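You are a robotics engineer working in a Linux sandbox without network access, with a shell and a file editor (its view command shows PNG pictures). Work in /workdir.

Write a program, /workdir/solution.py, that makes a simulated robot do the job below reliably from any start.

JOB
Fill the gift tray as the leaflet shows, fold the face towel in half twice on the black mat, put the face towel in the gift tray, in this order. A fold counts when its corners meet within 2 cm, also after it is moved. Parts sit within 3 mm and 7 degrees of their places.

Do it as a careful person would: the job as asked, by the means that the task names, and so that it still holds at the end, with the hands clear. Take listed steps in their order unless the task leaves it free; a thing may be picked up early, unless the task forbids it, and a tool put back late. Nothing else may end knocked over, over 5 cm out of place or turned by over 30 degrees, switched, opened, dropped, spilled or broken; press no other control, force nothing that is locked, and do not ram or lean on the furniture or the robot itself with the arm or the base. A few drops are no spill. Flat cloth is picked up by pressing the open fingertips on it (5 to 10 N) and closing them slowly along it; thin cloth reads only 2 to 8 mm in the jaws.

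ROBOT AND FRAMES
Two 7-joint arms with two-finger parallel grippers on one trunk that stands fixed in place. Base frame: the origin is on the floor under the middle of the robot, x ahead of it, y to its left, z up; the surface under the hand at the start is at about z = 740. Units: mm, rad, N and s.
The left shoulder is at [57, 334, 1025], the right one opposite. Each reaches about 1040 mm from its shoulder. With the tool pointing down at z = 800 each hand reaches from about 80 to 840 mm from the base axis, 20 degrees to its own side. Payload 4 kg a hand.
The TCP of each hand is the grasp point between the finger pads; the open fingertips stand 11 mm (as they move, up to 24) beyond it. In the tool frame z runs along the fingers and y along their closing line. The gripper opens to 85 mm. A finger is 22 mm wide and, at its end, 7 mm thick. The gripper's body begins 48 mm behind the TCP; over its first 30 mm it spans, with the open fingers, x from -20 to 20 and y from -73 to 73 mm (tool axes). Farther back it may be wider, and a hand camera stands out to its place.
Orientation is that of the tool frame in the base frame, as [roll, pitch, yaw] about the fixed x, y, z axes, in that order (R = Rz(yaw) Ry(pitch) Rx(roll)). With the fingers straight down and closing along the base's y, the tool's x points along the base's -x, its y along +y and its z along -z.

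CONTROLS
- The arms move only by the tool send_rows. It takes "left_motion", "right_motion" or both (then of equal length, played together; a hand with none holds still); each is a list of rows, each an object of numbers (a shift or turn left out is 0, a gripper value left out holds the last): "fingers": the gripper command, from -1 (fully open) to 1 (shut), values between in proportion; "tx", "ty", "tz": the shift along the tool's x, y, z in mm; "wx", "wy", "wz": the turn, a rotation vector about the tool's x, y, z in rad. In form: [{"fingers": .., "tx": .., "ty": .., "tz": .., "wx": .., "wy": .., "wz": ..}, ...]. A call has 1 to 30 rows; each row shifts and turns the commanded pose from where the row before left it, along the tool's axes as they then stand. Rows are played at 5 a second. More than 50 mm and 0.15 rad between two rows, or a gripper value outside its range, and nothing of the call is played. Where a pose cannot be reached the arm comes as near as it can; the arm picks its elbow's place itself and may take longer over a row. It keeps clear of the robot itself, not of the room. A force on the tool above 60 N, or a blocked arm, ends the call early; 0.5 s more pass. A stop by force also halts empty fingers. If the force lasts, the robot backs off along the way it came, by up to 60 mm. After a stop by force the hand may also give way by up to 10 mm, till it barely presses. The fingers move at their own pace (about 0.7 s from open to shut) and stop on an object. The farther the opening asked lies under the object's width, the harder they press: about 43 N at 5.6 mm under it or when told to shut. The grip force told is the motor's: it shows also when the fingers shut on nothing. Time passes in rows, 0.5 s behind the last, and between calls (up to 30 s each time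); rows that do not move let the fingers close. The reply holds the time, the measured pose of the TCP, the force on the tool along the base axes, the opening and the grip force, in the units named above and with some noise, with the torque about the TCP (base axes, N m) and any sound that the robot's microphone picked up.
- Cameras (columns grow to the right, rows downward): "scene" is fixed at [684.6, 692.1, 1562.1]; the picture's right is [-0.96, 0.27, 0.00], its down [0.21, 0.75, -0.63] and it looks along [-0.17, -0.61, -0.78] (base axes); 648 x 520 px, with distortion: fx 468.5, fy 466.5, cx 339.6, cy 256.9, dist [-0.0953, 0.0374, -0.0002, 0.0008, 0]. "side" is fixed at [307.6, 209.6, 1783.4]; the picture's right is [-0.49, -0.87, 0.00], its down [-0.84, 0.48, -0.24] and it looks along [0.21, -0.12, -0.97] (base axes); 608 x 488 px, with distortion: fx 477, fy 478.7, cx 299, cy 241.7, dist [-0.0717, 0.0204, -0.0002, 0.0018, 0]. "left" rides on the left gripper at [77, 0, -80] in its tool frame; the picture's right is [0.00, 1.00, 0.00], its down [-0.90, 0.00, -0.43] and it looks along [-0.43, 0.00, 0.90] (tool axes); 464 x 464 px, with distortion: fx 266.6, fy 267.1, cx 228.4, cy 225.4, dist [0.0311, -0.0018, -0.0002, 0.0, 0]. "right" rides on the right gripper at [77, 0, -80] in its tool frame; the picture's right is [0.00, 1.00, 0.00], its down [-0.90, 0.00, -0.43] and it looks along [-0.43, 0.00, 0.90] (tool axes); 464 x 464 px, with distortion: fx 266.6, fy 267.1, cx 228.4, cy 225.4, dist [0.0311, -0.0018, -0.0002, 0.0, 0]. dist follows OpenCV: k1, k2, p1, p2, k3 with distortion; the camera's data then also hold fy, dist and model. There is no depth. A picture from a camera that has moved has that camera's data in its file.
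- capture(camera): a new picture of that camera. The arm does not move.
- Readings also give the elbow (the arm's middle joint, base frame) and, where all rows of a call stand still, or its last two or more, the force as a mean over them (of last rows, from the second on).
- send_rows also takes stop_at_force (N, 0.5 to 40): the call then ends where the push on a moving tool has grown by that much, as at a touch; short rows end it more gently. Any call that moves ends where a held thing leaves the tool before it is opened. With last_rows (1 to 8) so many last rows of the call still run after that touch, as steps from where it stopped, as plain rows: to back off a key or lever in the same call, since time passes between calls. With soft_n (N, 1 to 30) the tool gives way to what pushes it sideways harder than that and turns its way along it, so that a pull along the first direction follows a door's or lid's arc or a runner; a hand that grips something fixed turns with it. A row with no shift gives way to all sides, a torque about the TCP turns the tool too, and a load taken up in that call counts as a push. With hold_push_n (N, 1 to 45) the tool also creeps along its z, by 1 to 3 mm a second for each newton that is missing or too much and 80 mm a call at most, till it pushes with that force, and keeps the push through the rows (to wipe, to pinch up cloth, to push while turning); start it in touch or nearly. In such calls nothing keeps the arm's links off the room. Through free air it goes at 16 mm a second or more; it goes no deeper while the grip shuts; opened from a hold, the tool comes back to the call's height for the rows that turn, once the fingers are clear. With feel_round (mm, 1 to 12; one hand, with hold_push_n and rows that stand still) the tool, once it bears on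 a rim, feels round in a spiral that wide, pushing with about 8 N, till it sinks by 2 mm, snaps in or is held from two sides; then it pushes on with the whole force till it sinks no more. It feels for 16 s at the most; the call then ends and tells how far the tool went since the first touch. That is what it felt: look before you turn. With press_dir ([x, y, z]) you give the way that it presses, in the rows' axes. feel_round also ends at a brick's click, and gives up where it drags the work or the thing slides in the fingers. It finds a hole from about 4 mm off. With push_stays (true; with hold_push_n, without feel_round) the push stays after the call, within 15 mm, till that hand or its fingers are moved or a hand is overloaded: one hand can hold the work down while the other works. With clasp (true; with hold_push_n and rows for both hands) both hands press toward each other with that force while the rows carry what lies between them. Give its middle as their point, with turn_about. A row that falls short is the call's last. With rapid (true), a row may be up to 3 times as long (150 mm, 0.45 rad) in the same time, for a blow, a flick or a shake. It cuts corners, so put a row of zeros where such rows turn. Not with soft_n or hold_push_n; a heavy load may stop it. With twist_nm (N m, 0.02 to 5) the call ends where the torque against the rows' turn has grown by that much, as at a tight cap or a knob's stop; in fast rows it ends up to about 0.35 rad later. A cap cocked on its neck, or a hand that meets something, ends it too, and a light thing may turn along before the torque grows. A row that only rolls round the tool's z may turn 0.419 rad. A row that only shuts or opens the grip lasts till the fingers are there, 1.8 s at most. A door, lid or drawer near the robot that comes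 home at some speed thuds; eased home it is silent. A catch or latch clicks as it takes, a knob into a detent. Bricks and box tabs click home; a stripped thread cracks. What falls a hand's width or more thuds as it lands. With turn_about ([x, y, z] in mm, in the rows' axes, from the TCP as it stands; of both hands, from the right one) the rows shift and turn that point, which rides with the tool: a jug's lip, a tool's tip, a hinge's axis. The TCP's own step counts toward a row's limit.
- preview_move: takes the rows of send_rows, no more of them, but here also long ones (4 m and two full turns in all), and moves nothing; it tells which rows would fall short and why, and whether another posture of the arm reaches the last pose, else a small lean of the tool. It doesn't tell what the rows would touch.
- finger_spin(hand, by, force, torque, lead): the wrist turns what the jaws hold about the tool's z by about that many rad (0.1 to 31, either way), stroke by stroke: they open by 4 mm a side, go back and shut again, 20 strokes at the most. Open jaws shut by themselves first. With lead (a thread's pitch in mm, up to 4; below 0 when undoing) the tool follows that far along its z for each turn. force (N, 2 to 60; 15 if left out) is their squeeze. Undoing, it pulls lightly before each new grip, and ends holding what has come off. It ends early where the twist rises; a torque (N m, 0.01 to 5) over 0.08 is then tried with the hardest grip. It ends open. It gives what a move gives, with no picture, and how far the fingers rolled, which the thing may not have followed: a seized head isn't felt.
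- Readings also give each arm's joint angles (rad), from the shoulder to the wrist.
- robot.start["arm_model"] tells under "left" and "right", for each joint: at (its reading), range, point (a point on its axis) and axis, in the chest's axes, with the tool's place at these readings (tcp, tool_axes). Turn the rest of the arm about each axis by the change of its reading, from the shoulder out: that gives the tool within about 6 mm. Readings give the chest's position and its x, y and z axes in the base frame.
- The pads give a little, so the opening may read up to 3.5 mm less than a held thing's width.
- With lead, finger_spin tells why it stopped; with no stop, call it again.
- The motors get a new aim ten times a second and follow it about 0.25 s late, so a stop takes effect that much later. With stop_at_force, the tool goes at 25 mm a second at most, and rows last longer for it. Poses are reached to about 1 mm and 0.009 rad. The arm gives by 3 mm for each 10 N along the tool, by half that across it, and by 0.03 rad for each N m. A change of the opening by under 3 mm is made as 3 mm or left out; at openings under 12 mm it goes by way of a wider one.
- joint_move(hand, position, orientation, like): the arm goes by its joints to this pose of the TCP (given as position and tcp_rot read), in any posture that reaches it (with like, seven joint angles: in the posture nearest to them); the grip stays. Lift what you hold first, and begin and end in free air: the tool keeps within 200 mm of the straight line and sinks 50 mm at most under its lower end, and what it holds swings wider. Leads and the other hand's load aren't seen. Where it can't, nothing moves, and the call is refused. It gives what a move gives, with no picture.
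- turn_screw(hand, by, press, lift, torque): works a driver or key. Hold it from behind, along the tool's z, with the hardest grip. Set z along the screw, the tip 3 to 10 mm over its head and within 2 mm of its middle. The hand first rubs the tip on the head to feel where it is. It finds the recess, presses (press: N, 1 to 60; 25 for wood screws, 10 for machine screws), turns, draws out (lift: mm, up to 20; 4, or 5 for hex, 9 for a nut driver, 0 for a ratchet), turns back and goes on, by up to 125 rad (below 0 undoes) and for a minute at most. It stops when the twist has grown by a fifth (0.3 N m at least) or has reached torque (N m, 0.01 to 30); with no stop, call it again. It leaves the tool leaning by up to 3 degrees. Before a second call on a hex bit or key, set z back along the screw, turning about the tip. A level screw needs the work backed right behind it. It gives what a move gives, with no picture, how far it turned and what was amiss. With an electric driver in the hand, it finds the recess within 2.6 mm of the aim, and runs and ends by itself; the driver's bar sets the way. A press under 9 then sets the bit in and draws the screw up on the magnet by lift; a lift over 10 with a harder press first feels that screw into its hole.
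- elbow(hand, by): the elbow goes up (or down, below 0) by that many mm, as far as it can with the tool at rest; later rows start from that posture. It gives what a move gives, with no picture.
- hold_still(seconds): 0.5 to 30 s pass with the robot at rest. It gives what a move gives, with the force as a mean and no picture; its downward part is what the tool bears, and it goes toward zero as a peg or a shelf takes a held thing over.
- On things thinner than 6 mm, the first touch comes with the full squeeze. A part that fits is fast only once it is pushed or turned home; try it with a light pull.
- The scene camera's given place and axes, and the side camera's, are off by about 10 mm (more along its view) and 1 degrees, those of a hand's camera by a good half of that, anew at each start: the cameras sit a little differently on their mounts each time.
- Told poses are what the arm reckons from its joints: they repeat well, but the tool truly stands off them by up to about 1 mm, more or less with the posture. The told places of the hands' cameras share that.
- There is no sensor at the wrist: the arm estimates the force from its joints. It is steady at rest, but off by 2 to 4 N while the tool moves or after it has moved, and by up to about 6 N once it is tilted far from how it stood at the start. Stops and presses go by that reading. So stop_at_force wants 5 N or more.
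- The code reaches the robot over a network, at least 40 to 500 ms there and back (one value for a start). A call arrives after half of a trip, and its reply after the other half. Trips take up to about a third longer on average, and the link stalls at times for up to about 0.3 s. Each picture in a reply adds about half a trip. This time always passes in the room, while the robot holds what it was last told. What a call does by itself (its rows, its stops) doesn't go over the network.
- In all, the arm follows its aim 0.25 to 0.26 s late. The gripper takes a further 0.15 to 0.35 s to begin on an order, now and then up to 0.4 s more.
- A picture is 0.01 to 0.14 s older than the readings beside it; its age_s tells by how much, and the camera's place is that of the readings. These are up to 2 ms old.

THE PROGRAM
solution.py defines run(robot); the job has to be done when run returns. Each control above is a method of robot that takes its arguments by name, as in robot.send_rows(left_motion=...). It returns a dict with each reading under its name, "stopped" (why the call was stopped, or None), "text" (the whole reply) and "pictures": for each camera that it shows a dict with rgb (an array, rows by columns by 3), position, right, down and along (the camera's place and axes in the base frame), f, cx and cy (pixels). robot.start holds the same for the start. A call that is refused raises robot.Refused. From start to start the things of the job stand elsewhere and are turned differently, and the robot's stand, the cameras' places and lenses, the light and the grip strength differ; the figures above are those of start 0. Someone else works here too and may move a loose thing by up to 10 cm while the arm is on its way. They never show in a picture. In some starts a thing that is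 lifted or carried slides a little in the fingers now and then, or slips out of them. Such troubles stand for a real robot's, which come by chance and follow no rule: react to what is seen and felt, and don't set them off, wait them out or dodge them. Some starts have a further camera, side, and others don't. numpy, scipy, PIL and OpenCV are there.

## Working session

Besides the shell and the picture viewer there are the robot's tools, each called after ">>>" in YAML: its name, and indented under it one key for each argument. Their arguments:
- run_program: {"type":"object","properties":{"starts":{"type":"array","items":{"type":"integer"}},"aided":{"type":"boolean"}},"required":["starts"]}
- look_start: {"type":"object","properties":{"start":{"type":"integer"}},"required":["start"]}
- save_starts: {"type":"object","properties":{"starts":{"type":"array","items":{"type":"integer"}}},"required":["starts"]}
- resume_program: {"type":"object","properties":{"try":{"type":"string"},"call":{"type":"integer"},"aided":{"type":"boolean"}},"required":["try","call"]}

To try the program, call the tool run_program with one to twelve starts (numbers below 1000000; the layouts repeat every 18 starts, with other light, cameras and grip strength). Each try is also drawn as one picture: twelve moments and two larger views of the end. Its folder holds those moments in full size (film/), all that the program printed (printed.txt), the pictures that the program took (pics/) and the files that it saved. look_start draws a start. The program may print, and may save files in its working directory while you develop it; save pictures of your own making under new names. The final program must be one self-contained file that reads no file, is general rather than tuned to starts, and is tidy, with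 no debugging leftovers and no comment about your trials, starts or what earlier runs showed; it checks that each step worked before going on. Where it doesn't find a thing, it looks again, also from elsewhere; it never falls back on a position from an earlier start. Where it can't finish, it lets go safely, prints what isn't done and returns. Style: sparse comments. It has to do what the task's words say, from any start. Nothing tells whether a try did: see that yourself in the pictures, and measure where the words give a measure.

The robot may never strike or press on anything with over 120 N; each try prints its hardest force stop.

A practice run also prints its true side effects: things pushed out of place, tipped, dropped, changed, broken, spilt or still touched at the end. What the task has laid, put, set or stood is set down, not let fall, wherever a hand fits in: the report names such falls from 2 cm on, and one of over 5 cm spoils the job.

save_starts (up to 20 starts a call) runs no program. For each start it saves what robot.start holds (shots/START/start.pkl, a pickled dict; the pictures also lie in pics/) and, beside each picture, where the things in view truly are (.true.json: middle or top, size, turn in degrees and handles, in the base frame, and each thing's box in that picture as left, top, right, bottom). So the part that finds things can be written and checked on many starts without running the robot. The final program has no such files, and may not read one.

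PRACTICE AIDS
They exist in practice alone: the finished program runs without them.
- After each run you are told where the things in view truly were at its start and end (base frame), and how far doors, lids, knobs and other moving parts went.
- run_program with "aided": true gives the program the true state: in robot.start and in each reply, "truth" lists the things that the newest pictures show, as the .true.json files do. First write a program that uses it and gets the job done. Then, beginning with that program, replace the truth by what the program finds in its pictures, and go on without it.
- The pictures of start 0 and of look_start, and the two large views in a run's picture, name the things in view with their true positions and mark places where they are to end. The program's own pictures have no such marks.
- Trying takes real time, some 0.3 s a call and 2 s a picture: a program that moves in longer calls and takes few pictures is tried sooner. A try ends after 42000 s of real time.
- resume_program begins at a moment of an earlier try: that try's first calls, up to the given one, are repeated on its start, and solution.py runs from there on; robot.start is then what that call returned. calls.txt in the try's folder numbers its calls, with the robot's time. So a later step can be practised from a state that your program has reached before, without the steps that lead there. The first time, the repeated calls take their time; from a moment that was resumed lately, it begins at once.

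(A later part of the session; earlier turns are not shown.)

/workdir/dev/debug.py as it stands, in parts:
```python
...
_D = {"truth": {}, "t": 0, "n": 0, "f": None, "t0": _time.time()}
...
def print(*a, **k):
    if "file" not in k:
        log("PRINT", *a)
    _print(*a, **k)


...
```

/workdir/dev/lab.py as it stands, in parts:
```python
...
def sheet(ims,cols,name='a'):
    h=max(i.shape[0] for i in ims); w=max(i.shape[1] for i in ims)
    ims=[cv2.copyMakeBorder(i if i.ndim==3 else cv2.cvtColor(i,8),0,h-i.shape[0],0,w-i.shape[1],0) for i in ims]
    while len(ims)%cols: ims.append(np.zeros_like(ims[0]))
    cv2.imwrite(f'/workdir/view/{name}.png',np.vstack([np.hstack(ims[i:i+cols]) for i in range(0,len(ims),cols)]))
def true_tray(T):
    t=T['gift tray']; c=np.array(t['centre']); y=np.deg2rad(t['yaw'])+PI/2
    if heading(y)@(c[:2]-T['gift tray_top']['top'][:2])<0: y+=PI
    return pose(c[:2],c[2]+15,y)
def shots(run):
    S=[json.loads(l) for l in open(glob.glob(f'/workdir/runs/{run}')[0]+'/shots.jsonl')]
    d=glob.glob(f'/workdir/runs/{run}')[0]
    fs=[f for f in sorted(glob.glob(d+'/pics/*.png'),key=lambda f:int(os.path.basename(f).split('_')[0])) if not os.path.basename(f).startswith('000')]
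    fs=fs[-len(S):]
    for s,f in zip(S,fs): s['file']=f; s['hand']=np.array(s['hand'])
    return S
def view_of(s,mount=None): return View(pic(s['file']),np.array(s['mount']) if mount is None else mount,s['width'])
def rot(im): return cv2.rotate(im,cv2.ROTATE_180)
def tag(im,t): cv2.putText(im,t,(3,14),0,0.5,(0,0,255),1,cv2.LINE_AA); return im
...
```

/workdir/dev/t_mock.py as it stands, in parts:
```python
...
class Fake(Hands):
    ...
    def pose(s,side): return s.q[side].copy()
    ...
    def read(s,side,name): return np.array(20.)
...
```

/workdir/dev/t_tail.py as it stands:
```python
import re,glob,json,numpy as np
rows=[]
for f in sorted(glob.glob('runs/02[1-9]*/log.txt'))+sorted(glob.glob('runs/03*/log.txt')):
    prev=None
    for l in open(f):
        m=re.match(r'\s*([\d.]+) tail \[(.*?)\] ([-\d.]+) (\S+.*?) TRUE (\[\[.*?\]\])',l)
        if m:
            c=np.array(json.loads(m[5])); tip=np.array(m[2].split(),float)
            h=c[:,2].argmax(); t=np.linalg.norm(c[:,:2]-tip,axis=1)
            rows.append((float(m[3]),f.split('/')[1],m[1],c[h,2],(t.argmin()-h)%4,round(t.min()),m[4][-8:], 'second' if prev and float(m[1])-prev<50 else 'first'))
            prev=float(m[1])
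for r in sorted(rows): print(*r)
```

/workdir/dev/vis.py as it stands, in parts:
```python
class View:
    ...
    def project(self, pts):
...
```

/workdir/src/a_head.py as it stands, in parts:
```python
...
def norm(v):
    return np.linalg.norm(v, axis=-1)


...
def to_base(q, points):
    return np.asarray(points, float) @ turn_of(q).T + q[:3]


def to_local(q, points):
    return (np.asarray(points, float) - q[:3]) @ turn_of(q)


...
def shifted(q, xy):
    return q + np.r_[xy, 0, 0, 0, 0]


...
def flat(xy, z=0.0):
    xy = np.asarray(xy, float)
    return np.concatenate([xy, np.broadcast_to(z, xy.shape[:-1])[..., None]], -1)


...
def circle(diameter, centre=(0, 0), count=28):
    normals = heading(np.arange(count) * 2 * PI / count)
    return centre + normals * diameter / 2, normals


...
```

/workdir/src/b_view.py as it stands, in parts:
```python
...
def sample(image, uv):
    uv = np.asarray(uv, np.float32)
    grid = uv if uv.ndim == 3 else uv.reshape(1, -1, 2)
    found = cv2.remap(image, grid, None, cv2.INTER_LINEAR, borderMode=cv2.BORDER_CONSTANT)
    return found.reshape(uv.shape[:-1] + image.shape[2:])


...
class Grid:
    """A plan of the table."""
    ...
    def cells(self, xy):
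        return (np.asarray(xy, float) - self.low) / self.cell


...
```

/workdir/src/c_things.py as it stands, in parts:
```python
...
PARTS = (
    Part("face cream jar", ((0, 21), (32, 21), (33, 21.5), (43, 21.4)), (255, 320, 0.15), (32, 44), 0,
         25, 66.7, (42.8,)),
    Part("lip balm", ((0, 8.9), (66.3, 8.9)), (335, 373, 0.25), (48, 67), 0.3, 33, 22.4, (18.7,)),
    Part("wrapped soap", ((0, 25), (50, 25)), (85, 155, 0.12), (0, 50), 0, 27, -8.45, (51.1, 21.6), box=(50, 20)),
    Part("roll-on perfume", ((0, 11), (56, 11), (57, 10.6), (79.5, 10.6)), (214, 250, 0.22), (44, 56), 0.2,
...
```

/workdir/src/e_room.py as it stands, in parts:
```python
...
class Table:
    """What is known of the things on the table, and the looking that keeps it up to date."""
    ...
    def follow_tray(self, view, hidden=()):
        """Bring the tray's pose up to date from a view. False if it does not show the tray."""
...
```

```bash
cd /workdir && awk '$2>855 && $2<930' runs/029_start2/moves.txt | cut -c1-230; awk '$1>855 && $1<930' runs/029_start2/log.txt | cut -c1-330
```

```text
385 856.9 left [372.2  146.3  778.5    1.98   0.    -0.01] miss [-0.7  0.  -3.1 -0.   0.  -0. ] w 8.2 20.1 F [-2.9, 1.3, 6.9] j7 0.766 {'hold_push_n': 7} 
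386 861.4 left [ 450.    -82.9  1186.3     2.79    0.05   -0.04] miss [ 0.27 -1.91 -3.7   0.    0.    0.01] w 6.9 14.7 F [-2.3, 1.2, 0.3] j7 -0.403 {} 
387 866.5 left [317.3  296.9  964.4    2.79  -0.    -0.  ] miss [-0.29  0.34 -0.6   0.   -0.   -0.  ] w 6.9 15.1 F [0.2, -0.9, 1.2] j7 0.223 {} 
388 870.9 right [426.4  -31.5  963.6   -0.02   0.     0.  ] miss [ -0.2  -16.58   3.6   -0.02   0.     0.  ] w 85.1 0.1 F [0.2, -1.8, -2.5] j7 1.62 {} 
389 873.1 right [ 352.8 -261.  1059.2   -0.     0.     0. ] miss [-1.93 -0.01 -0.8  -0.    0.    0.  ] w 85.1 0.1 F [0.9, -0.7, -1.6] j7 1.794 {} 
390 879.0 left [285.1   69.5  796.     4.03   0.     0.01] miss [ 0.37  0.49 -0.5   0.    0.    0.01] w 6.3 12.9 F [-0.8, 0.0, 1.5] j7 -1.267 {} 
391 882.6 left [285.1   69.5  796.     4.03   0.     0.01] miss [0. 0. 0. 0. 0. 0.] w 45.9 0.0 F [-1.0, -0.1, 1.6] j7 -1.267 {} 
392 884.3 left [285.2   69.4  831.5    4.02   0.     0.  ] miss [ 0.1 -0.1 -0.5 -0.  -0.  -0. ] w 45.9 0.1 F [-0.3, 1.3, 0.9] j7 -1.321 {} 
393 885.5 left [285.4   69.5  911.6    4.03   0.     0.  ] miss [ 0.2  0.1  0.1  0.   0.  -0. ] w 45.9 0.1 F [-1.5, -0.1, 0.0] j7 -1.484 {} 
394 887.0 right [ 354.7  -356.7  1060.7    -0.19    0.01    0.  ] miss [-0.03 -0.4   0.7   0.    0.01  0.  ] w 85.1 0.1 F [-0.6, -0.9, -1.4] j7 1.92 {} 
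395 893.9 left [ 386.6    73.9  1133.2     0.13    0.     -0.  ] miss [ 0.36  0.35  0.7  -0.    0.   -0.  ] w 85.1 0.1 F [-0.9, 0.7, 0.3] j7 2.382 {} 
396 894.9 left [ 389.7   74.8 1140.4   -0.    -0.    -0. ] miss [-0.03  1.1   0.4  -0.   -0.   -0.  ] w 85.1 0.1 F [-0.5, 0.0, 0.3] j7 2.517 {} 
398 897.7 left [334.7  156.8  880.     1.05  -0.     0.  ] miss [ 0.31 -0.22  0.    0.   -0.    0.  ] w 85.1 0.1 F [-0.9, -0.5, 0.2] j7 1.665 {} 
400 899.6 left [338.2  158.2  792.4    1.09  -0.    -0.  ] miss [-0.2  -0.85 -0.1  -0.01 -0.   -0.  ] w 36.0 0.0 F [-1.0, -0.1, 0.4] j7 1.768 {} 
401 901.5 left [338.5 158.7 777.7   1.1  -0.   -0. ] miss [ 0.1  -0.35 23.2   0.   -0.   -0.  ] w 36.0 0.1 F [-0.8, 1.3, 3.8] j7 1.775 {'stop_at_force': 5} stopped in row 6 (left hand): the force on the tool changed by as much as 
402 907.4 left [338.6  158.9  777.8    1.1    0.    -0.01] miss [ 0.1  0.2  0.1 -0.   0.  -0. ] w 7.9 22.6 F [-1.6, 2.1, 7.2] j7 1.773 {'hold_push_n': 7} 
403 908.7 right [ 354.8  -411.2  1059.7    -0.36   -0.      0.  ] miss [ 0.07 -0.21 -0.3   0.   -0.    0.  ] w 85.1 0.0 F [0.2, -0.6, -1.7] j7 1.955 {} 
404 913.2 left [ 450.3   -82.1  1187.      1.13    0.05   -0.05] miss [ 0.57 -1.11 -3.    0.   -0.    0.  ] w 7.3 20.1 F [-1.8, -1.0, 0.7] j7 1.26 {} 
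405 918.3 left [316.8  296.   964.1    1.13   0.    -0.  ] miss [-0.79 -0.56 -0.9   0.    0.   -0.  ] w 7.3 20.4 F [0.7, 0.4, 0.8] j7 1.881 {} 
406 925.6 right [428.6 -14.8 959.2  -0.    0.    0. ] miss [ 2.    0.12 -0.8  -0.    0.    0.  ] w 85.1 0.0 F [1.3, -0.8, -2.3] j7 2.44 {} 
408 928.1 right [ 354.2  -261.5  1061.6    -0.01   -0.     -0.  ] miss [-0.53 -0.51  1.6  -0.01 -0.   -0.  ] w 85.1 0.2 F [0.4, -1.0, -2.3] j7 2.906 {} 
 856.9    pinch left [372.9 146.3 781.6] [ 0. -0.] 778.5 w 8.2 20.1 gap 122.41
 870.9 TEXT right hand out of reach, approached as far as the arm can: row 16 (row 16: joint 1 at its end (1 is at the shoulder); short by 17.0 mm and 0.035 rad)
 870.9 PRINT face towel: the right hand fell short of its aim
 894.9 overview 20774.4 [[260, 67], [401, -16], [475, 110], [334, 193]] [<332,181 @-75 f2.5>, <417,9 @127 f7.3>, <264,67 @16 f8.9>, <372,2 @92 f13.2>] TRUE [[408,7,765],[370,6,779],[365,26,747],[374,20,745]] open 0.23 top 789.0 sides [41,38,11,42]
 897.7 corner left <332,181 @-75 f2.5> <335,183 @-72 f3.6> nearest C off [-30. 157.] z 747.0
 907.4    pinch left [338.5 158.7 777.7] [-0. -0.] 777.8 w 7.9 22.6 gap 110.07
 925.6 PRINT face towel: it is not to be seen
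```

```bash
cd /workdir && python dev/t_tail.py | awk '{printf "%s %s d%s off%s %s %s | ", $1,$4,$5,$6,$(NF-1),substr($NF,1,1); if (NR%4==0) print ""}'
```

```text
60.61 950 d2 off1 f0.7> f | 61.61 953 d2 off2 f1.3> f | 71.85 940 d2 off0 f7.3> f | 73.35 947 d2 off1 f3.0> f | 
75.16 942 d2 off3 f17.1> f | 76.32 941 d2 off0 f10.0> s | 76.6 938 d2 off3 f1.7> s | 76.66 941 d2 off1 f0.9> s | 
77.03 942 d2 off0 f7.8> s | 77.99 940 d2 off2 f1.7> f | 78.04 940 d2 off0 f13.8> f | 79.69 941 d2 off3 f6.6> f | 
79.83 949 d2 off1 f8.6> f | 80.75 946 d2 off2 f1.0> f | 81.39 944 d2 off3 f0.8> f | 82.75 940 d2 off0 f16.7> f | 
83.16 943 d2 off9 f4.0> s | 83.86 937 d2 off1 f1.2> f | 84.36 940 d2 off2 f2.9> f | 84.75 939 d2 off0 f1.5> f | 
85.44 940 d2 off2 f0.8> f | 85.87 940 d2 off2 f1.1> s | 86.09 950 d2 off2 f1.0> f | 86.13 941 d2 off2 f0.6> f | 
86.4 942 d2 off0 f0.9> f | 87.1 940 d2 off3 f0.8> f | 87.23 945 d2 off3 f1.7> f | 87.28 938 d2 off2 f15.1> f | 
87.46 960 d2 off2 f1.0> f | 87.6 964 d2 off3 f1.3> f | 87.99 941 d2 off2 f2.2> f | 88.81 964 d2 off2 f1.0> s | 
89.16 943 d2 off2 f1.7> s | 89.66 949 d2 off3 f1.8> s | 90.16 943 d2 off0 f1.2> f | 90.58 938 d2 off2 f1.3> f | 
90.73 940 d2 off1 f6.5> f | 91.21 940 d2 off2 f2.6> f | 91.77 940 d2 off4 f8.5> s | 92.55 941 d2 off1 f0.8> f | 
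92.9 939 d2 off1 f27.2> f | 93.44 939 d2 off1 f0.9> s | 94.3 957 d2 off2 f4.1> f | 95.13 967 d2 off9 f6.6> s | 
95.85 951 d2 off5 f20.7> f | 96.19 955 d2 off1 f7.6> f | 96.76 940 d2 off7 f1.0> s | 99.42 943 d2 off3 f1.5> s | 
99.44 940 d2 off2 f1.4> f | 102.13 940 d2 off3 f15.0> s | 104.31 942 d2 off3 f1.4> f | 105.0 942 d2 off1 f3.6> f | 
105.7 941 d2 off4 f24.2> f | 106.38 942 d2 off3 f1.8> s | 106.78 964 d2 off2 f2.1> f | 109.26 954 d2 off0 f1.2> s | 
110.04 940 d2 off1 f2.7> s | 110.41 941 d2 off2 f0.9> s | 112.05 937 d2 off2 f2.8> s | 112.37 941 d2 off2 f4.5> s | 
114.98 945 d2 off4 f14.9> s | 119.27 911 d2 off33 None s | 121.97 935 d2 off2 f1.2> s | 126.92 941 d2 off3 f2.9> s | 
134.17 930 d2 off2 f1.1> f | 134.49 896 d3 off53 None s | 145.05 894 d2 off5 f2.0> s | 149.49 947 d2 off54 f16.4> s | 
150.23 915 d2 off2 f1.8> f | 152.0 930 d2 off5 f4.6> f | 153.05 894 d1 off3 f23.1> f | 159.15 943 d2 off5 f1.7> f | 
161.32 952 d2 off2 f11.6> f | 162.07 944 d2 off18 f2.6> f | 162.73 975 d2 off3 f3.0> f | 162.91 888 d3 off21 f2.0> s | 
164.15 897 d2 off4 f20.8> f | 169.27 968 d2 off4 f1.3> f | 175.07 925 d2 off2 f1.2> f | 179.79 930 d3 off20 f2.3> f | 
180.99 933 d2 off2 f2.1> f | 187.75 941 d1 off6 f0.8> f | 199.26 900 d2 off2 f2.6> f | 207.76 939 d1 off4 f9.5> f | 
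233.54 845 d2 off3 f2.7> f | 241.65 936 d3 off4 f24.8> f | 
```

```bash
cd /workdir && for s in 0 1 2 4 5 7 9 10 13 14 15 17; do echo -n "$s: "; grep -E "CLOSE" runs/029_start$s/log.txt | head -8 | awk '{printf "%s%s(%s) ", $1, substr($3,1,1), $4}'; echo; done
```

```text
0: 893.5l(-50) 897.7l(75) 956.1r(-50) 958.8r(75) 
1: 907.4l(-50) 911.6l(75) 970.5r(-50) 973.0r(75) 999.3r(-50) 1001.8r(75) 1025.2r(-50) 1027.6r(75) 
2: 732.0l(-50) 736.4l(75) 784.2r(-50) 786.1r(75) 1156.6l(-50) 1161.3l(75) 1213.7r(-50) 1215.6r(75) 
4: 656.2l(-50) 659.4l(75) 713.9r(-50) 715.9r(75) 
5: 663.2l(-50) 666.4l(75) 719.8r(-50) 721.7r(75) 743.1r(-50) 745.0r(75) 764.7r(-50) 766.5r(75) 
7: 634.1l(-50) 637.5l(75) 697.9r(-50) 699.7r(75) 726.1r(-50) 727.9r(75) 751.9r(-50) 753.8r(75) 
9: 795.5l(-50) 798.8l(75) 850.3r(-50) 852.0r(75) 873.3r(-50) 875.2r(75) 895.8r(-50) 897.7r(75) 
10: 632.0l(-50) 635.2l(75) 685.9r(-50) 687.8r(75) 988.8l(-50) 992.1l(75) 1044.9r(-50) 1046.8r(75) 
13: 578.2l(-50) 581.2l(75) 630.7r(-50) 632.3r(75) 658.2r(-50) 659.9r(75) 682.9r(-50) 684.6r(75) 
14: 748.4l(-50) 751.4l(75) 803.8r(-50) 805.5r(75) 
15: 758.6l(-50) 762.6l(75) 822.6r(-50) 824.9r(75) 855.8r(-50) 858.1r(75) 887.2r(-50) 889.5r(75) 
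17: 560.5l(-50) 564.0l(75) 618.1r(-50) 619.9r(75) 648.2r(-50) 650.0r(75) 676.3r(-50) 678.0r(75) 
```

```bash
cd /workdir && SPAN=110 SZ=300 COLS=6 python dev/t_at.py 029_start4:656.2l,659.4l,713.9r,715.9r 029_start15:758.6l,762.6l,822.6r,824.9r 029_start10:988.8l,992.1l,1044.9r,1046.8r 029_start9:795.5l,798.8l,850.3r,852r 029_start5:663.2l,666.4l,719.8r,721.7r 029_start2:732l,736.4l,784.2r,786.1r
```

```text
24
```

View /workdir/view/a.png

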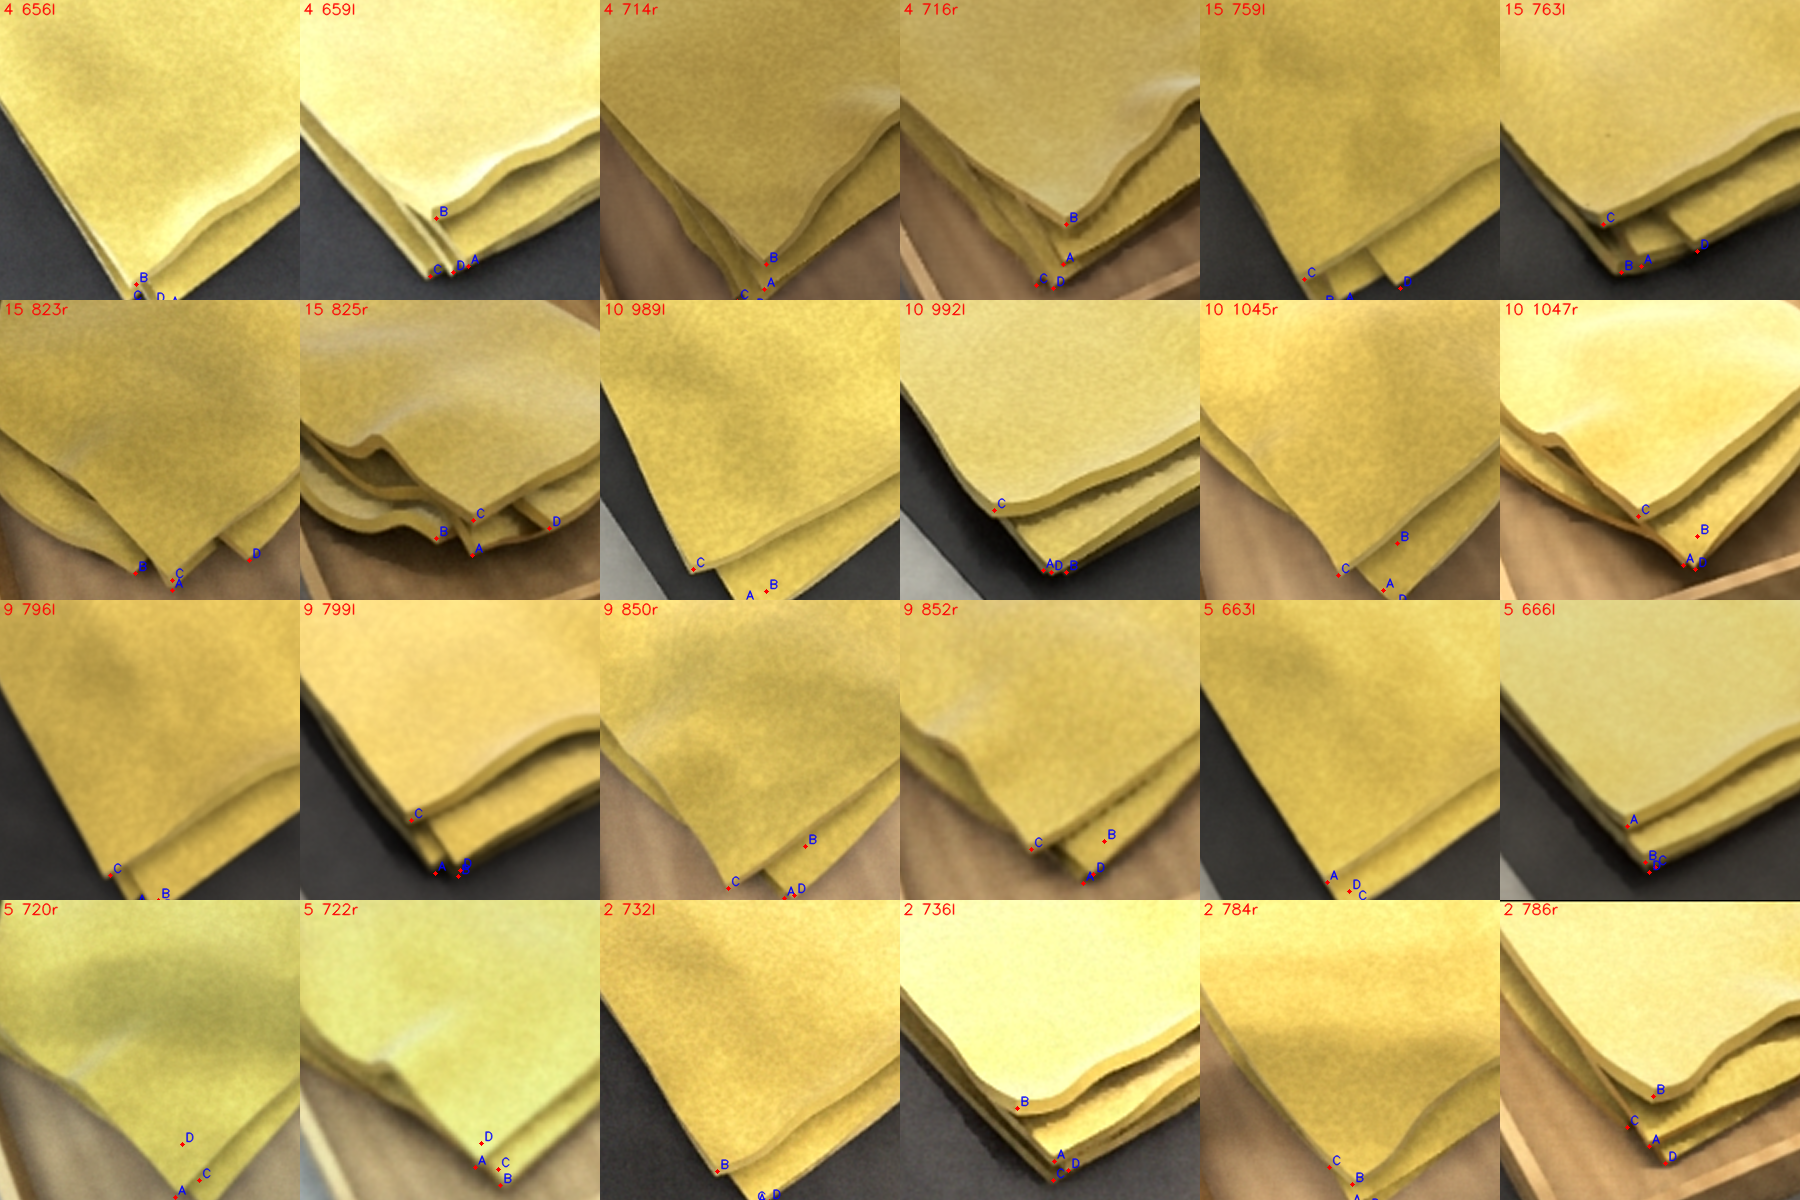

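```bash
cd /workdir && for f in runs/024_*/log.txt runs/029_*/log.txt; do grep -E "STRIP" $f | sed "s|^|$(echo $f | cut -d/ -f2 | sed 's/_start/:/') |"; done | cut -c1-110; for f in runs/029_*/log.txt; do grep -E "PACKET|laid" $f | awk '/laid/{n=0;print;next} n<1||$1>t+100{print; n++; t=$1; next} {t=$1}' | sed "s|^|$(echo $f | cut -d/ -f2 | sed 's/_start/:/') |"; done | cut -c1-150
```

```text
024:10  707.7 STRIP [132.53 371.23] 362.09 [126.89 129.2 ] 0.94 AB 20 CD 22 AD 351 BC 355 AC 335 BD 371 B-A [ 
024:10  718.6 STRIP [132.96 373.67] 364.96 [127.06 130.07] 0.94 AB 20 CD 22 AD 354 BC 358 AC 338 BD 374 B-A [ 
024:11  731.3 STRIP [131.9  372.67] 362.89 [124.93 126.46] 0.94 AB 14 CD 15 AD 355 BC 357 AC 368 BD 343 B-A [-
024:12  667.4 STRIP [132.04 374.21] 364.21 [127.23 128.67] 0.94 AB 19 CD 21 AD 356 BC 352 AC 336 BD 372 B-A [ 
024:13  530.0 STRIP [132.68 370.64] 360.83 [127.93 127.84] 0.93 AB 14 CD 12 AD 356 BC 353 AC 349 BD 360 B-A [1
024:15  555.3 STRIP [134.2  374.71] 362.76 [130.28 132.32] 0.94 AB 18 CD 13 AD 353 BC 349 AC 343 BD 358 B-A [1
024:16  641.8 STRIP [133.04 373.7 ] 364.59 [123.52 129.58] 0.93 AB 13 CD 21 AD 353 BC 359 AC 370 BD 342 B-A [-
024:2  582.7 STRIP [132.27 371.67] 359.82 [125.77 127.46] 0.94 AB 14 CD 16 AD 356 BC 350 AC 343 BD 363 B-A [13
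024:3  794.1 STRIP [134.4  370.69] 359.99 [127.98 121.74] 0.94 AB 16 CD 17 AD 358 BC 347 AC 363 BD 342 B-A [ -
024:5  554.0 STRIP [132.8  371.66] 359.48 [129.44 123.49] 0.94 AB 8 CD 10 AD 351 BC 348 AC 356 BD 343 B-A [ 2 
024:6  602.2 STRIP [132.92 370.18] 361.82 [127.52 126.27] 0.94 AB 12 CD 8 AD 353 BC 349 AC 345 BD 357 B-A [12 
024:7  564.1 STRIP [133.29 369.5 ] 361.6 [125.23 126.4 ] 0.94 AB 11 CD 13 AD 356 BC 350 AC 344 BD 362 B-A [ 9 
024:8  551.0 STRIP [135.1  375.79] 365.25 [127.25 128.04] 0.93 AB 17 CD 12 AD 352 BC 349 AC 341 BD 359 B-A [16
029:0  855.8 STRIP [131.18 372.15] 359.69 [126.46 127.95] 0.95 R (8 -11 15) L (-9 -16 10)
029:1  872.5 STRIP [131.58 372.59] 363.08 [125.47 128.26] 0.95 R (7 -7 12) L (-2 -9 13)
029:10  604.5 STRIP [130.59 371.88] 358.81 [125.36 128.34] 0.94 R (9 -1 21) L (-4 -7 8)
029:10  956.2 STRIP [132.07 368.8 ] 357.31 [129.93 124.2 ] 0.93 R (-7 1 13) L (4 -1 14)
029:13  544.2 STRIP [130.8 367.7] 356.81 [126.26 126.14] 0.95 R (4 -3 16) L (-5 -10 10)
029:14  710.5 STRIP [129.49 371.73] 360.93 [126.22 126.47] 0.95 R (4 -7 11) L (-6 -13 10)
029:15  727.1 STRIP [140.8  371.02] 359.08 [126.4  138.61] 0.93 R (5 -3 4) L (18 -13 8)
029:17  527.7 STRIP [132.04 368.05] 360.01 [124.66 126.31] 0.94 R (5 -4 20) L (-3 -9 12)
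029:2  704.0 STRIP [129.25 369.06] 359.2 [126.39 123.17] 0.95 R (10 -3 17) L (0 -7 13)
029:2 1129.5 STRIP [129.24 370.32] 358.9 [126.64 121.64] 0.95 R (6 -3 17) L (0 -9 10)
029:4  629.5 STRIP [131.97 369.67] 363.26 [123.63 126.41] 0.95 R (5 -6 4) L (2 -13 15)
029:5  626.3 STRIP [128.83 373.01] 361.78 [123.24 126.4 ] 0.96 R (5 -6 15) L (-4 -14 8)
029:7  606.8 STRIP [130.82 368.18] 358.44 [124.99 124.47] 0.94 R (6 -2 12) L (4 -6 9)
029:9  766.3 STRIP [132.42 370.56] 360.15 [129.73 127.86] 0.94 R (-7 3 4) L (6 -7 14)
029:0  901.6 PACKET [131.29 183.83] 183.53 [126.81 129.72] 0.96 [456  61 745] (6 -11 6) (-2 -7 12) (4 -5 18) MAX 13
029:0  942.5    laid [ 0.12  1.37  5.82 -0.01 -0.   -0.05] [617 -32 756] (4 -8 17) (3 -8 38) (-1 -22 49) MAX 22
029:0  964.3 PACKET [136.14 182.07] 173.63 [131.56 128.24] 0.92 [620 -21 750] (-3 -9 15) (-4 -8 26) (5 -8 33) MAX 10
029:1  915.5 PACKET [132.11 185.6 ] 182.47 [128.  131.2] 0.95 [ 450 -180  748] (5 -6 3) (1 -10 8) (1 4 24) MAX 14
029:1  956.0    laid [ 0.67  1.39  9.45 -0.    0.05 -0.01] [ 551 -355  770] (-5 -6 0) (-6 -7 8) (0 -3 29) MAX 9
029:1  978.3 PACKET [194.83 131.6 ] 189.75 [126.01 126.35] 0.93 [ 517 -342  748] (5 -8 0) (-1 -11 7) (-1 -10 25) MAX 11
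029:10  638.5 PACKET [131.33 183.09] 180.45 [129.6  128.15] 0.95 [416 -32 745] (2 -1 9) (1 -3 15) (-4 10 22) MAX 14
029:10  673.8    laid [-0.55  0.41  7.64 -0.    0.01 -0.05] [ 558 -139  768] (-6 9 4) (-12 -3 32) (-3 -9 30) MAX 18
029:10  692.3 PACKET [133.8  184.43] 178.89 [132.35 125.18] 0.94 [ 549 -110  752] (1 -13 4) (1 -13 11) (6 -3 19) MAX 13
029:10  995.2 PACKET [140.74 186.17] 180.45 [139.05 126.96] 0.92 [383 -29 745] (-9 0 6) (-11 -7 12) (-18 15 24) MAX 23
029:10 1031.8    laid [-0.3   1.74 12.14 -0.    0.01 -0.04] [ 522 -142  767] (10 -5 12) (8 -3 17) (18 -12 27) MAX 22
029:10 1051.1 PACKET [134.72 193.35] 186.73 [129.95 128.86] 0.91 [ 520 -122  752] (-15 -8 3) (-17 -15 7) (-25 2 22) MAX 25
029:13  584.3 PACKET [130.52 182.9 ] 180.76 [127.35 129.6 ] 0.96 [460  65 745] (2 -3 6) (-4 -6 11) (-4 4 21) MAX 10
029:13  618.1    laid [ 0.48  0.28 10.9   0.    0.03 -0.04] [539 -67 764] (-3 -2 9) (-5 -2 19) (-2 -4 43) MAX 5
029:13  637.1 PACKET [190.14 144.4 ] 187.55 [126.34 135.74] 0.91 [535 -43 761] (-2 -10 -6) (-4 -19 4) (-3 -19 17) MAX 19
029:14  754.5 PACKET [128.  185.6] 185.17 [127.53 128.  ] 0.98 [306  52 745] (3 -7 5) (-4 -8 10) (0 5 28) MAX 14
029:14  791.7    laid [-0.31  1.33 11.28  0.   -0.04 -0.04] [ 550 -139  771] (-1 -6 0) (0 -4 15) (-13 -12 27) MAX 18
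029:14  810.7 PACKET [133.26 185.73] 185.48 [130.02 121.02] 0.94 [ 562 -128  750] (3 -11 0) (4 -14 5) (4 1 26) MAX 15
029:15  766.3 PACKET [142.38 187.2 ] 183.32 [137.92 139.2 ] 0.93 [ 342 -132  752] (6 -3 2) (24 -9 4) (-1 8 14) MAX 30
029:15  808.5    laid [ 0.99  0.42 11.47  0.   -0.03 -0.04] [ 537 -302  774] (-2 12 5) (-3 35 12) (-2 7 25) MAX 35
029:15  831.0 PACKET [148.46 196.78] 189.88 [142.89 140.48] 0.9 [ 569 -286  769] (4 -12 -2) (27 -26 1) (5 -12 11) MAX 37
029:17  567.3 PACKET [132.8  187.23] 182.58 [129.58 129.59] 0.94 [404   9 745] (0 -5 6) (-1 -11 12) (-4 1 21) MAX 12
029:17  605.6    laid [ 0.86  0.38 11.06  0.01 -0.02  0.04] [ 547 -293  765] (4 -1 11) (8 -2 15) (-3 3 39) MAX 12
029:17  630.7 PACKET [136.78 189.59] 187.86 [126.59 132.92] 0.92 [ 548 -326  748] (-2 -8 4) (-2 -13 8) (-7 -8 18) MAX 14
029:2  739.6 PACKET [131.52 180.81] 179.2 [129.81 129.85] 0.96 [309 -92 746] (4 -3 5) (-1 -2 11) (-6 11 25) MAX 17
029:2  772.0    laid [-0.33  0.04  7.93  0.    0.05  0.02] [ 339 -261  764] (3 -2 5) (2 -2 35) (16 5 35) MAX 17
029:2  789.0 PACKET [184.8  133.65] 183.66 [130.16 131.78] 0.97 [ 320 -268  750] (3 -19 -1) (-1 -15 7) (1 -12 24) MAX 19
029:2 1164.6 PACKET [131.2  184.52] 181.24 [127.36 126.42] 0.94 [310 -92 745] (3 -3 6) (0 -7 11) (-5 6 17) MAX 14
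029:2 1200.4    laid [-0.18  1.43 12.33  0.    0.05  0.02] [ 351 -279  766] (-1 -6 12) (-1 -4 16) (4 3 31) MAX 10
029:2 1218.5 PACKET [142.35 192.49] 183.18 [126.53 136.58] 0.89 [ 324 -275  754] (-5 -15 0) (-2 -17 6) (-8 -8 17) MAX 17
029:4  662.6 PACKET [133.81 183.48] 180.56 [131.2  132.44] 0.95 [453 -30 747] (6 -5 3) (9 -9 8) (3 1 23) MAX 13
029:4  702.0    laid [ 1.12  0.24  7.6   0.01 -0.05  0.01] [ 677 -326  759] (9 8 10) (3 11 22) (-8 16 42) MAX 19
029:4  722.7 PACKET [185.   133.11] 179.8 [130.24 129.55] 0.92 [ 709 -325  750] (2 -6 4) (9 -4 10) (12 0 25) MAX 12
029:5  669.5 PACKET [132.8  185.57] 183.55 [132.24 130.21] 0.97 [443 -30 745] (-1 -5 7) (-6 -7 14) (-6 3 21) MAX 10
029:5  707.7    laid [ 1.4  -0.02  7.95 -0.   -0.05 -0.01] [ 667 -203  762] (1 5 12) (-1 1 33) (-6 -9 33) MAX 16
029:5  728.1 PACKET [133.13 192.13] 187.04 [127.02 129.92] 0.94 [ 687 -206  749] (-7 -13 4) (-15 -20 12) (-17 -11 17) MAX 25
029:7  640.8 PACKET [132.99 184.24] 181.31 [131.47 128.09] 0.95 [415 -62 746] (3 -2 5) (3 -6 11) (-3 9 24) MAX 16
029:7  685.5    laid [ 0.9  -0.31  6.87 -0.   -0.03  0.04] [ 584 -354  767] (4 0 3) (6 0 25) (-12 1 32) MAX 18
029:7  709.8 PACKET [194.62 133.65] 191.75 [123.88 131.35] 0.93 [ 598 -386  750] (1 -6 4) (-2 -11 11) (-7 -3 22) MAX 11
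029:9  801.9 PACKET [134.44 185.72] 183.91 [133.29 131.01] 0.96 [ 303 -128  745] (-8 2 4) (-2 -4 8) (-11 12 20) MAX 18
029:9  838.4    laid [ 0.53  0.33  9.79 -0.   -0.05  0.  ] [ 531 -323  766] (-5 -7 11) (0 -1 13) (-18 -17 24) MAX 25
029:9  858.2 PACKET [188.42 134.85] 187.2 [130.68 129.38] 0.94 [ 549 -324  748] (-17 -8 0) (-15 -10 6) (-30 4 22) MAX 31
```

```bash
cd /workdir && python - <<'EOF'
import glob,json,numpy as np
for f in sorted(glob.glob('runs/0*/shots.jsonl')):
    last={};ev=[]
    for l in open(f):
        s=json.loads(l)
        for k,t in s['truth'].items():
            if k in('gift tray',) or ('mat' in k and 'centre' in t):
                c=np.array(t.get('centre',t.get('top')))
                if k in last and np.linalg.norm(c-last[k])>4: ev.append((k,s['t'],(c-last[k]).round()))
                last[k]=c
    if ev: print(f,ev)
EOF
for s in 0 2 4 10 14 1 7 13; do echo -n "029_start$s:$(grep hanging runs/029_start$s/log.txt | head -1 | awk '{print $1+0.5}')r "; done; cat dev/t_raw.py; sed -n '/def tray_outline/,/^def /p' src/c_things.py
```

```text
runs/007_start0/shots.jsonl [('gift tray', 127.2, array([8., 5., 0.]))]
runs/024_start11/shots.jsonl [('gift tray', 846.6, array([ 3., -3.,  0.]))]
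runs/024_start5/shots.jsonl [('gift tray', 677.0, array([-1.,  5.,  0.]))]
runs/026_start13/shots.jsonl [('gift tray', 646.6, array([ 2., -6.,  0.]))]
runs/028_start13/shots.jsonl [('gift tray', 595.4, array([ 2., -5.,  0.]))]
029_start0:933.9r 029_start2:764.7r 029_start4:694.7r 029_start10:666.5r 029_start14:785.1r 029_start1:947.7r 029_start7:678.1r 029_start13:611.5r # t_raw.py RUN 'python index list or slice' : raw pictures, scene ones cropped on the towel
exec(open('/workdir/dev/lab.py').read())
size=int(os.environ.get('SZ',300)); cols=int(os.environ.get('COLS',5)); crop=int(os.environ.get('CROP',170))
ims=[]
for arg in sys.argv[1:]:
    run,_,sel=arg.partition(':')
    S=shots(run); only=os.environ.get('ONLY')
    if only: S=[s for s in S if s['side'][0] in only]
    if sel: S=eval(f'[S[i] for i in [{sel}]]') if ':' not in sel else eval(f'S[{sel}]')
    for s in S:
        im=cv2.imread(s['file'])
        if s['side']=='scene':
            v=View(pic(s['file']),np.zeros(6)); uv=v.project(np.array(s['truth']['face towel']['centre']))
            im=cv2.getRectSubPix(im,(crop,crop),tuple(map(float,uv)))
        else: im=rot(im)
        ims.append(tag(cv2.resize(im,(size,size),interpolation=cv2.INTER_AREA if im.shape[0]>size else cv2.INTER_CUBIC),f"{s['t']:.0f}{s['side'][0]}"))
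sheet(ims,cols); print(len(ims))
def tray_outline(filled):
    """The tray's edges for fit_outline, without the pockets of the parts in `filled`."""
    def outline(view, q):
        eye = to_local(q, view.eye)[:2]
        shapes = []
        for size, centre, image in ((TRAY_SIZE, (0, 0), view.rgb), (BAY_SIZE, (BAY_X, 0), view.val)):
            points, normals = rectangle(size, centre, step=10)
            far = np.sum((points - eye) * normals, 1) > 10
            shapes.append((image, points[far], normals[far]))
        for part in PARTS:
            centre = (POCKET_X, part.pocket_y)
            if part not in filled:
                shapes.append((view.val, *(rectangle(part.pocket, centre, step=4) if part.box
                                           else circle(part.pocket[0], centre))))
        for image, points, normals in shapes:
            yield image, flat(points), flat(across(normals)), flat(normals)

    return outline


def find_tray(views, filled):
```

```bash
cd /workdir && cat dev/lab.py | head -60; cat > dev/t_hang.py <<'EOF'
exec(open('/workdir/dev/lab.py').read())
ims=[]
for arg in "029_start0:933.9 029_start2:764.7 029_start4:694.7 029_start10:666.5 029_start14:785.1 029_start1:947.7 029_start7:678.1 029_start13:611.5".split():
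    run,t=arg.split(':'); s=min((s for s in shots(run) if s['side']=='right'),key=lambda s:abs(s['t']-float(t)))
    ims.append(tag(cv2.resize(rot(cv2.imread(s['file'])),(340,340)),arg))
sheet(ims,4)
EOF
python dev/t_hang.py
```

```text
import glob,json,os,pickle,sys,time
from itertools import combinations
for _f in sorted(glob.glob('/workdir/src/*.py')): exec(open(_f).read())
exec(open('/workdir/dev/debug.py').read()); _D['offline']=True; print=_print
np.set_printoptions(precision=2,suppress=True,linewidth=200)
def pic(f):
    p=json.load(open(f[:-4]+'.json')); p['rgb']=cv2.imread(f)[...,::-1].copy(); return p
def views(run,side,mount,sel=None,**k):
    fs=[f for f in sorted(glob.glob(f'{run}/pics/*_{side}.png')) if not os.path.basename(f).startswith('000')]
    return [View(pic(f),mount,**k) for f in (fs if sel is None else [fs[i] for i in sel])]
def bgr(v): return (np.clip(v.rgb[...,::-1],0,1)*255).astype(np.uint8)
def sheet(ims,cols,name='a'):
    h=max(i.shape[0] for i in ims); w=max(i.shape[1] for i in ims)
    ims=[cv2.copyMakeBorder(i if i.ndim==3 else cv2.cvtColor(i,8),0,h-i.shape[0],0,w-i.shape[1],0) for i in ims]
    while len(ims)%cols: ims.append(np.zeros_like(ims[0]))
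    cv2.imwrite(f'/workdir/view/{name}.png',np.vstack([np.hstack(ims[i:i+cols]) for i in range(0,len(ims),cols)]))
def true_tray(T):
    t=T['gift tray']; c=np.array(t['centre']); y=np.deg2rad(t['yaw'])+PI/2
    if heading(y)@(c[:2]-T['gift tray_top']['top'][:2])<0: y+=PI
    return pose(c[:2],c[2]+15,y)
def shots(run):
    S=[json.loads(l) for l in open(glob.glob(f'/workdir/runs/{run}')[0]+'/shots.jsonl')]
    d=glob.glob(f'/workdir/runs/{run}')[0]
    fs=[f for f in sorted(glob.glob(d+'/pics/*.png'),key=lambda f:int(os.path.basename(f).split('_')[0])) if not os.path.basename(f).startswith('000')]
    fs=fs[-len(S):]
    for s,f in zip(S,fs): s['file']=f; s['hand']=np.array(s['hand'])
    return S
def view_of(s,mount=None): return View(pic(s['file']),np.array(s['mount']) if mount is None else mount,s['width'])
def rot(im): return cv2.rotate(im,cv2.ROTATE_180)
def tag(im,t): cv2.putText(im,t,(3,14),0,0.5,(0,0,255),1,cv2.LINE_AA); return im
def draw_outline(v,o,truth=None,size=464):
    k=size/464; im=cv2.resize(rot(bgr(v)),(size,size),interpolation=cv2.INTER_AREA)
    P=lambda xy,z=CLOTH_Z: np.round((463-v.project(flat(xy,z)))*k).astype(int)
    if o is not None:
      for p,s in zip(P(o.points[::2]),o.seen[::2]): cv2.circle(im,tuple(p),0,(0,160,0) if s else (255,0,255),-1)
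      for c in o.corners():
        if c.flaw<9:
            p=P(c.place); cv2.line(im,tuple(p),tuple(P(c.place+c.inward*21)),(255,0,0),1); cv2.putText(im,f'{c.flaw:.1f}',tuple(p+[4,-4]),0,0.42,(255,255,0),1,cv2.LINE_AA)
    if truth and 'face towel' in truth:
        for i,c in enumerate(truth['face towel']['own_corners']):
            p=P(np.array(c[:2]),c[2]); cv2.circle(im,tuple(p),3,(0,0,255),1); cv2.putText(im,'ABCD'[i],tuple(p+[-12,12]),0,0.4,(0,0,255),1,cv2.LINE_AA)
    return im
```

View /workdir/view/a.png

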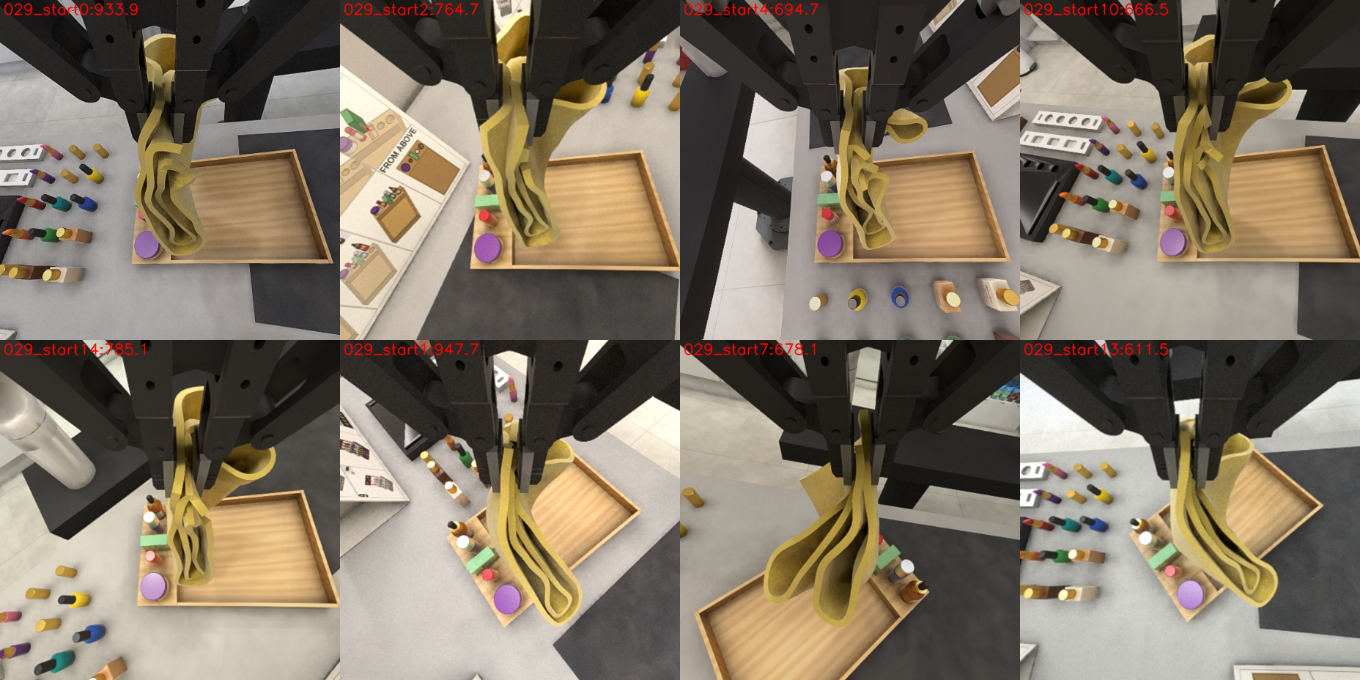

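```bash
cd /workdir && cat > dev/t_hang.py <<'EOF'
exec(open('/workdir/dev/lab.py').read())
ims=[]
for arg in "029_start0:933.9 029_start2:764.7 029_start4:694.7 029_start10:666.5 029_start14:785.1".split():
    run,t=arg.split(':'); s=min((s for s in shots(run) if s['side']=='right'),key=lambda s:abs(s['t']-float(t)))
    _D['truth']=s['truth']
    for off in ((0,0),(3,2),(30,-20),(-70,60)):
        T=Table(None); T.mat=pose((0,900),742); T.tray=shifted(true_tray(s['truth']),off); T.filled=list(PARTS)
        hull=to_base(s['hand'],list(product((-70,70),(-35,35),(20,-120))))
        T.follow_tray(view_of(s),[hull])
for arg in "029_start0:964.3 029_start2:789 029_start4:722.7 029_start10:692.3 029_start14:810.7 029_start2:1218.5 029_start5:728 029_start9:858".split():
    run,t=arg.split(':'); s=min((s for s in shots(run) if s['side']!='scene'),key=lambda s:abs(s['t']-float(t)))
    v=view_of(s); tr=true_tray(s['truth']); g=Grid((-170,-115),(170,115),0.8)
    im=sample(v.rgb,v.project(to_base(tr,flat(g.xy,-8))))[::-1]
    im=np.ascontiguousarray((np.clip(im[...,::-1],0,1)*255).astype(np.uint8))
    for c in to_local(tr,s['truth']['face towel']['own_corners']):
        p=g.cells(c[:2]); cv2.circle(im,(int(p[0]),im.shape[0]-int(p[1])),2,(0,0,255),-1)
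    ims.append(tag(im,arg+s['side']))
sheet(ims,4)
EOF
python dev/t_hang.py | cut -c1-150
```

```text
   0.0 tray [ 573.94 -136.86  772.     -1.5    -0.     -0.  ] 0.98 err [-0.1  0.1 -0. ] 0.1
   0.0 tray [ 573.99 -136.72  772.     -1.5    -0.     -0.  ] 0.96 err [-0.   0.3 -0. ] 0.1
   0.0 tray [ 572.85 -135.7   770.      4.78   -0.     -0.  ] 0.9 err [-1.2  1.3 -2. ] 0.1
   0.0 tray [ 572.85 -135.7   770.      4.78   -0.     -0.  ] 0.9 err [-1.2  1.3 -2. ] 0.1
   0.0 tray [ 445.95 -274.93  770.      0.4     0.      0.  ] 0.49 err [ 5.  -0.9 -2. ] 0.9
   0.0 tray [ 445.95 -274.93  770.      0.4     0.      0.  ] 0.49 err [ 5.  -0.9 -2. ] 0.9
   0.0 tray [ 445.95 -274.93  770.      0.4     0.      0.  ] 0.49 err [ 5.  -0.9 -2. ] 0.9
   0.0 tray [ 445.95 -274.93  770.      0.4     0.      0.  ] 0.49 err [ 5.  -0.9 -2. ] 0.9
   0.0 tray [ 593.02 -261.52  770.      3.07   -0.     -0.  ] 0.86 err [ 0.  -0.5  0. ] -0.3
   0.0 tray [ 592.76 -261.63  770.      3.07   -0.     -0.  ] 0.88 err [-0.2 -0.6 -0. ] -0.2
   0.0 tray [ 592.84 -261.54  770.      3.07   -0.     -0.  ] 0.82 err [-0.2 -0.5  0. ] -0.2
   0.0 tray [ 592.84 -261.54  770.      3.07   -0.     -0.  ] 0.82 err [-0.2 -0.5  0. ] -0.2
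   0.0 tray [ 525.86 -234.17  771.     -1.31   -0.     -0.  ] 0.76 err [-2.1  0.8  0. ] 0.2
   0.0 tray [ 530.51 -232.9   771.     -1.31    0.     -0.  ] 0.74 err [ 2.5  2.1 -0. ] 0.1
   0.0 tray [ 525.2  -233.92  770.      4.98   -0.      0.  ] 0.74 err [-2.8  1.1 -1. ] 0.2
   0.0 tray [ 525.2  -233.92  770.      4.98   -0.      0.  ] 0.74 err [-2.8  1.1 -1. ] 0.2
   0.0 tray [ 450.96 -184.45  772.      4.07   -0.      0.  ] 0.72 err [-2.   2.6  0. ] 0.1
   0.0 tray [ 451.45 -184.43  772.      4.07   -0.      0.  ] 0.87 err [-1.6  2.6  0. ] 0.2
   0.0 tray [ 451.22 -183.08  770.      4.07   -0.      0.  ] 0.74 err [-1.8  3.9 -2. ] 0.2
   0.0 tray [ 451.22 -183.08  770.      4.07   -0.      0.  ] 0.74 err [-1.8  3.9 -2. ] 0.2
```

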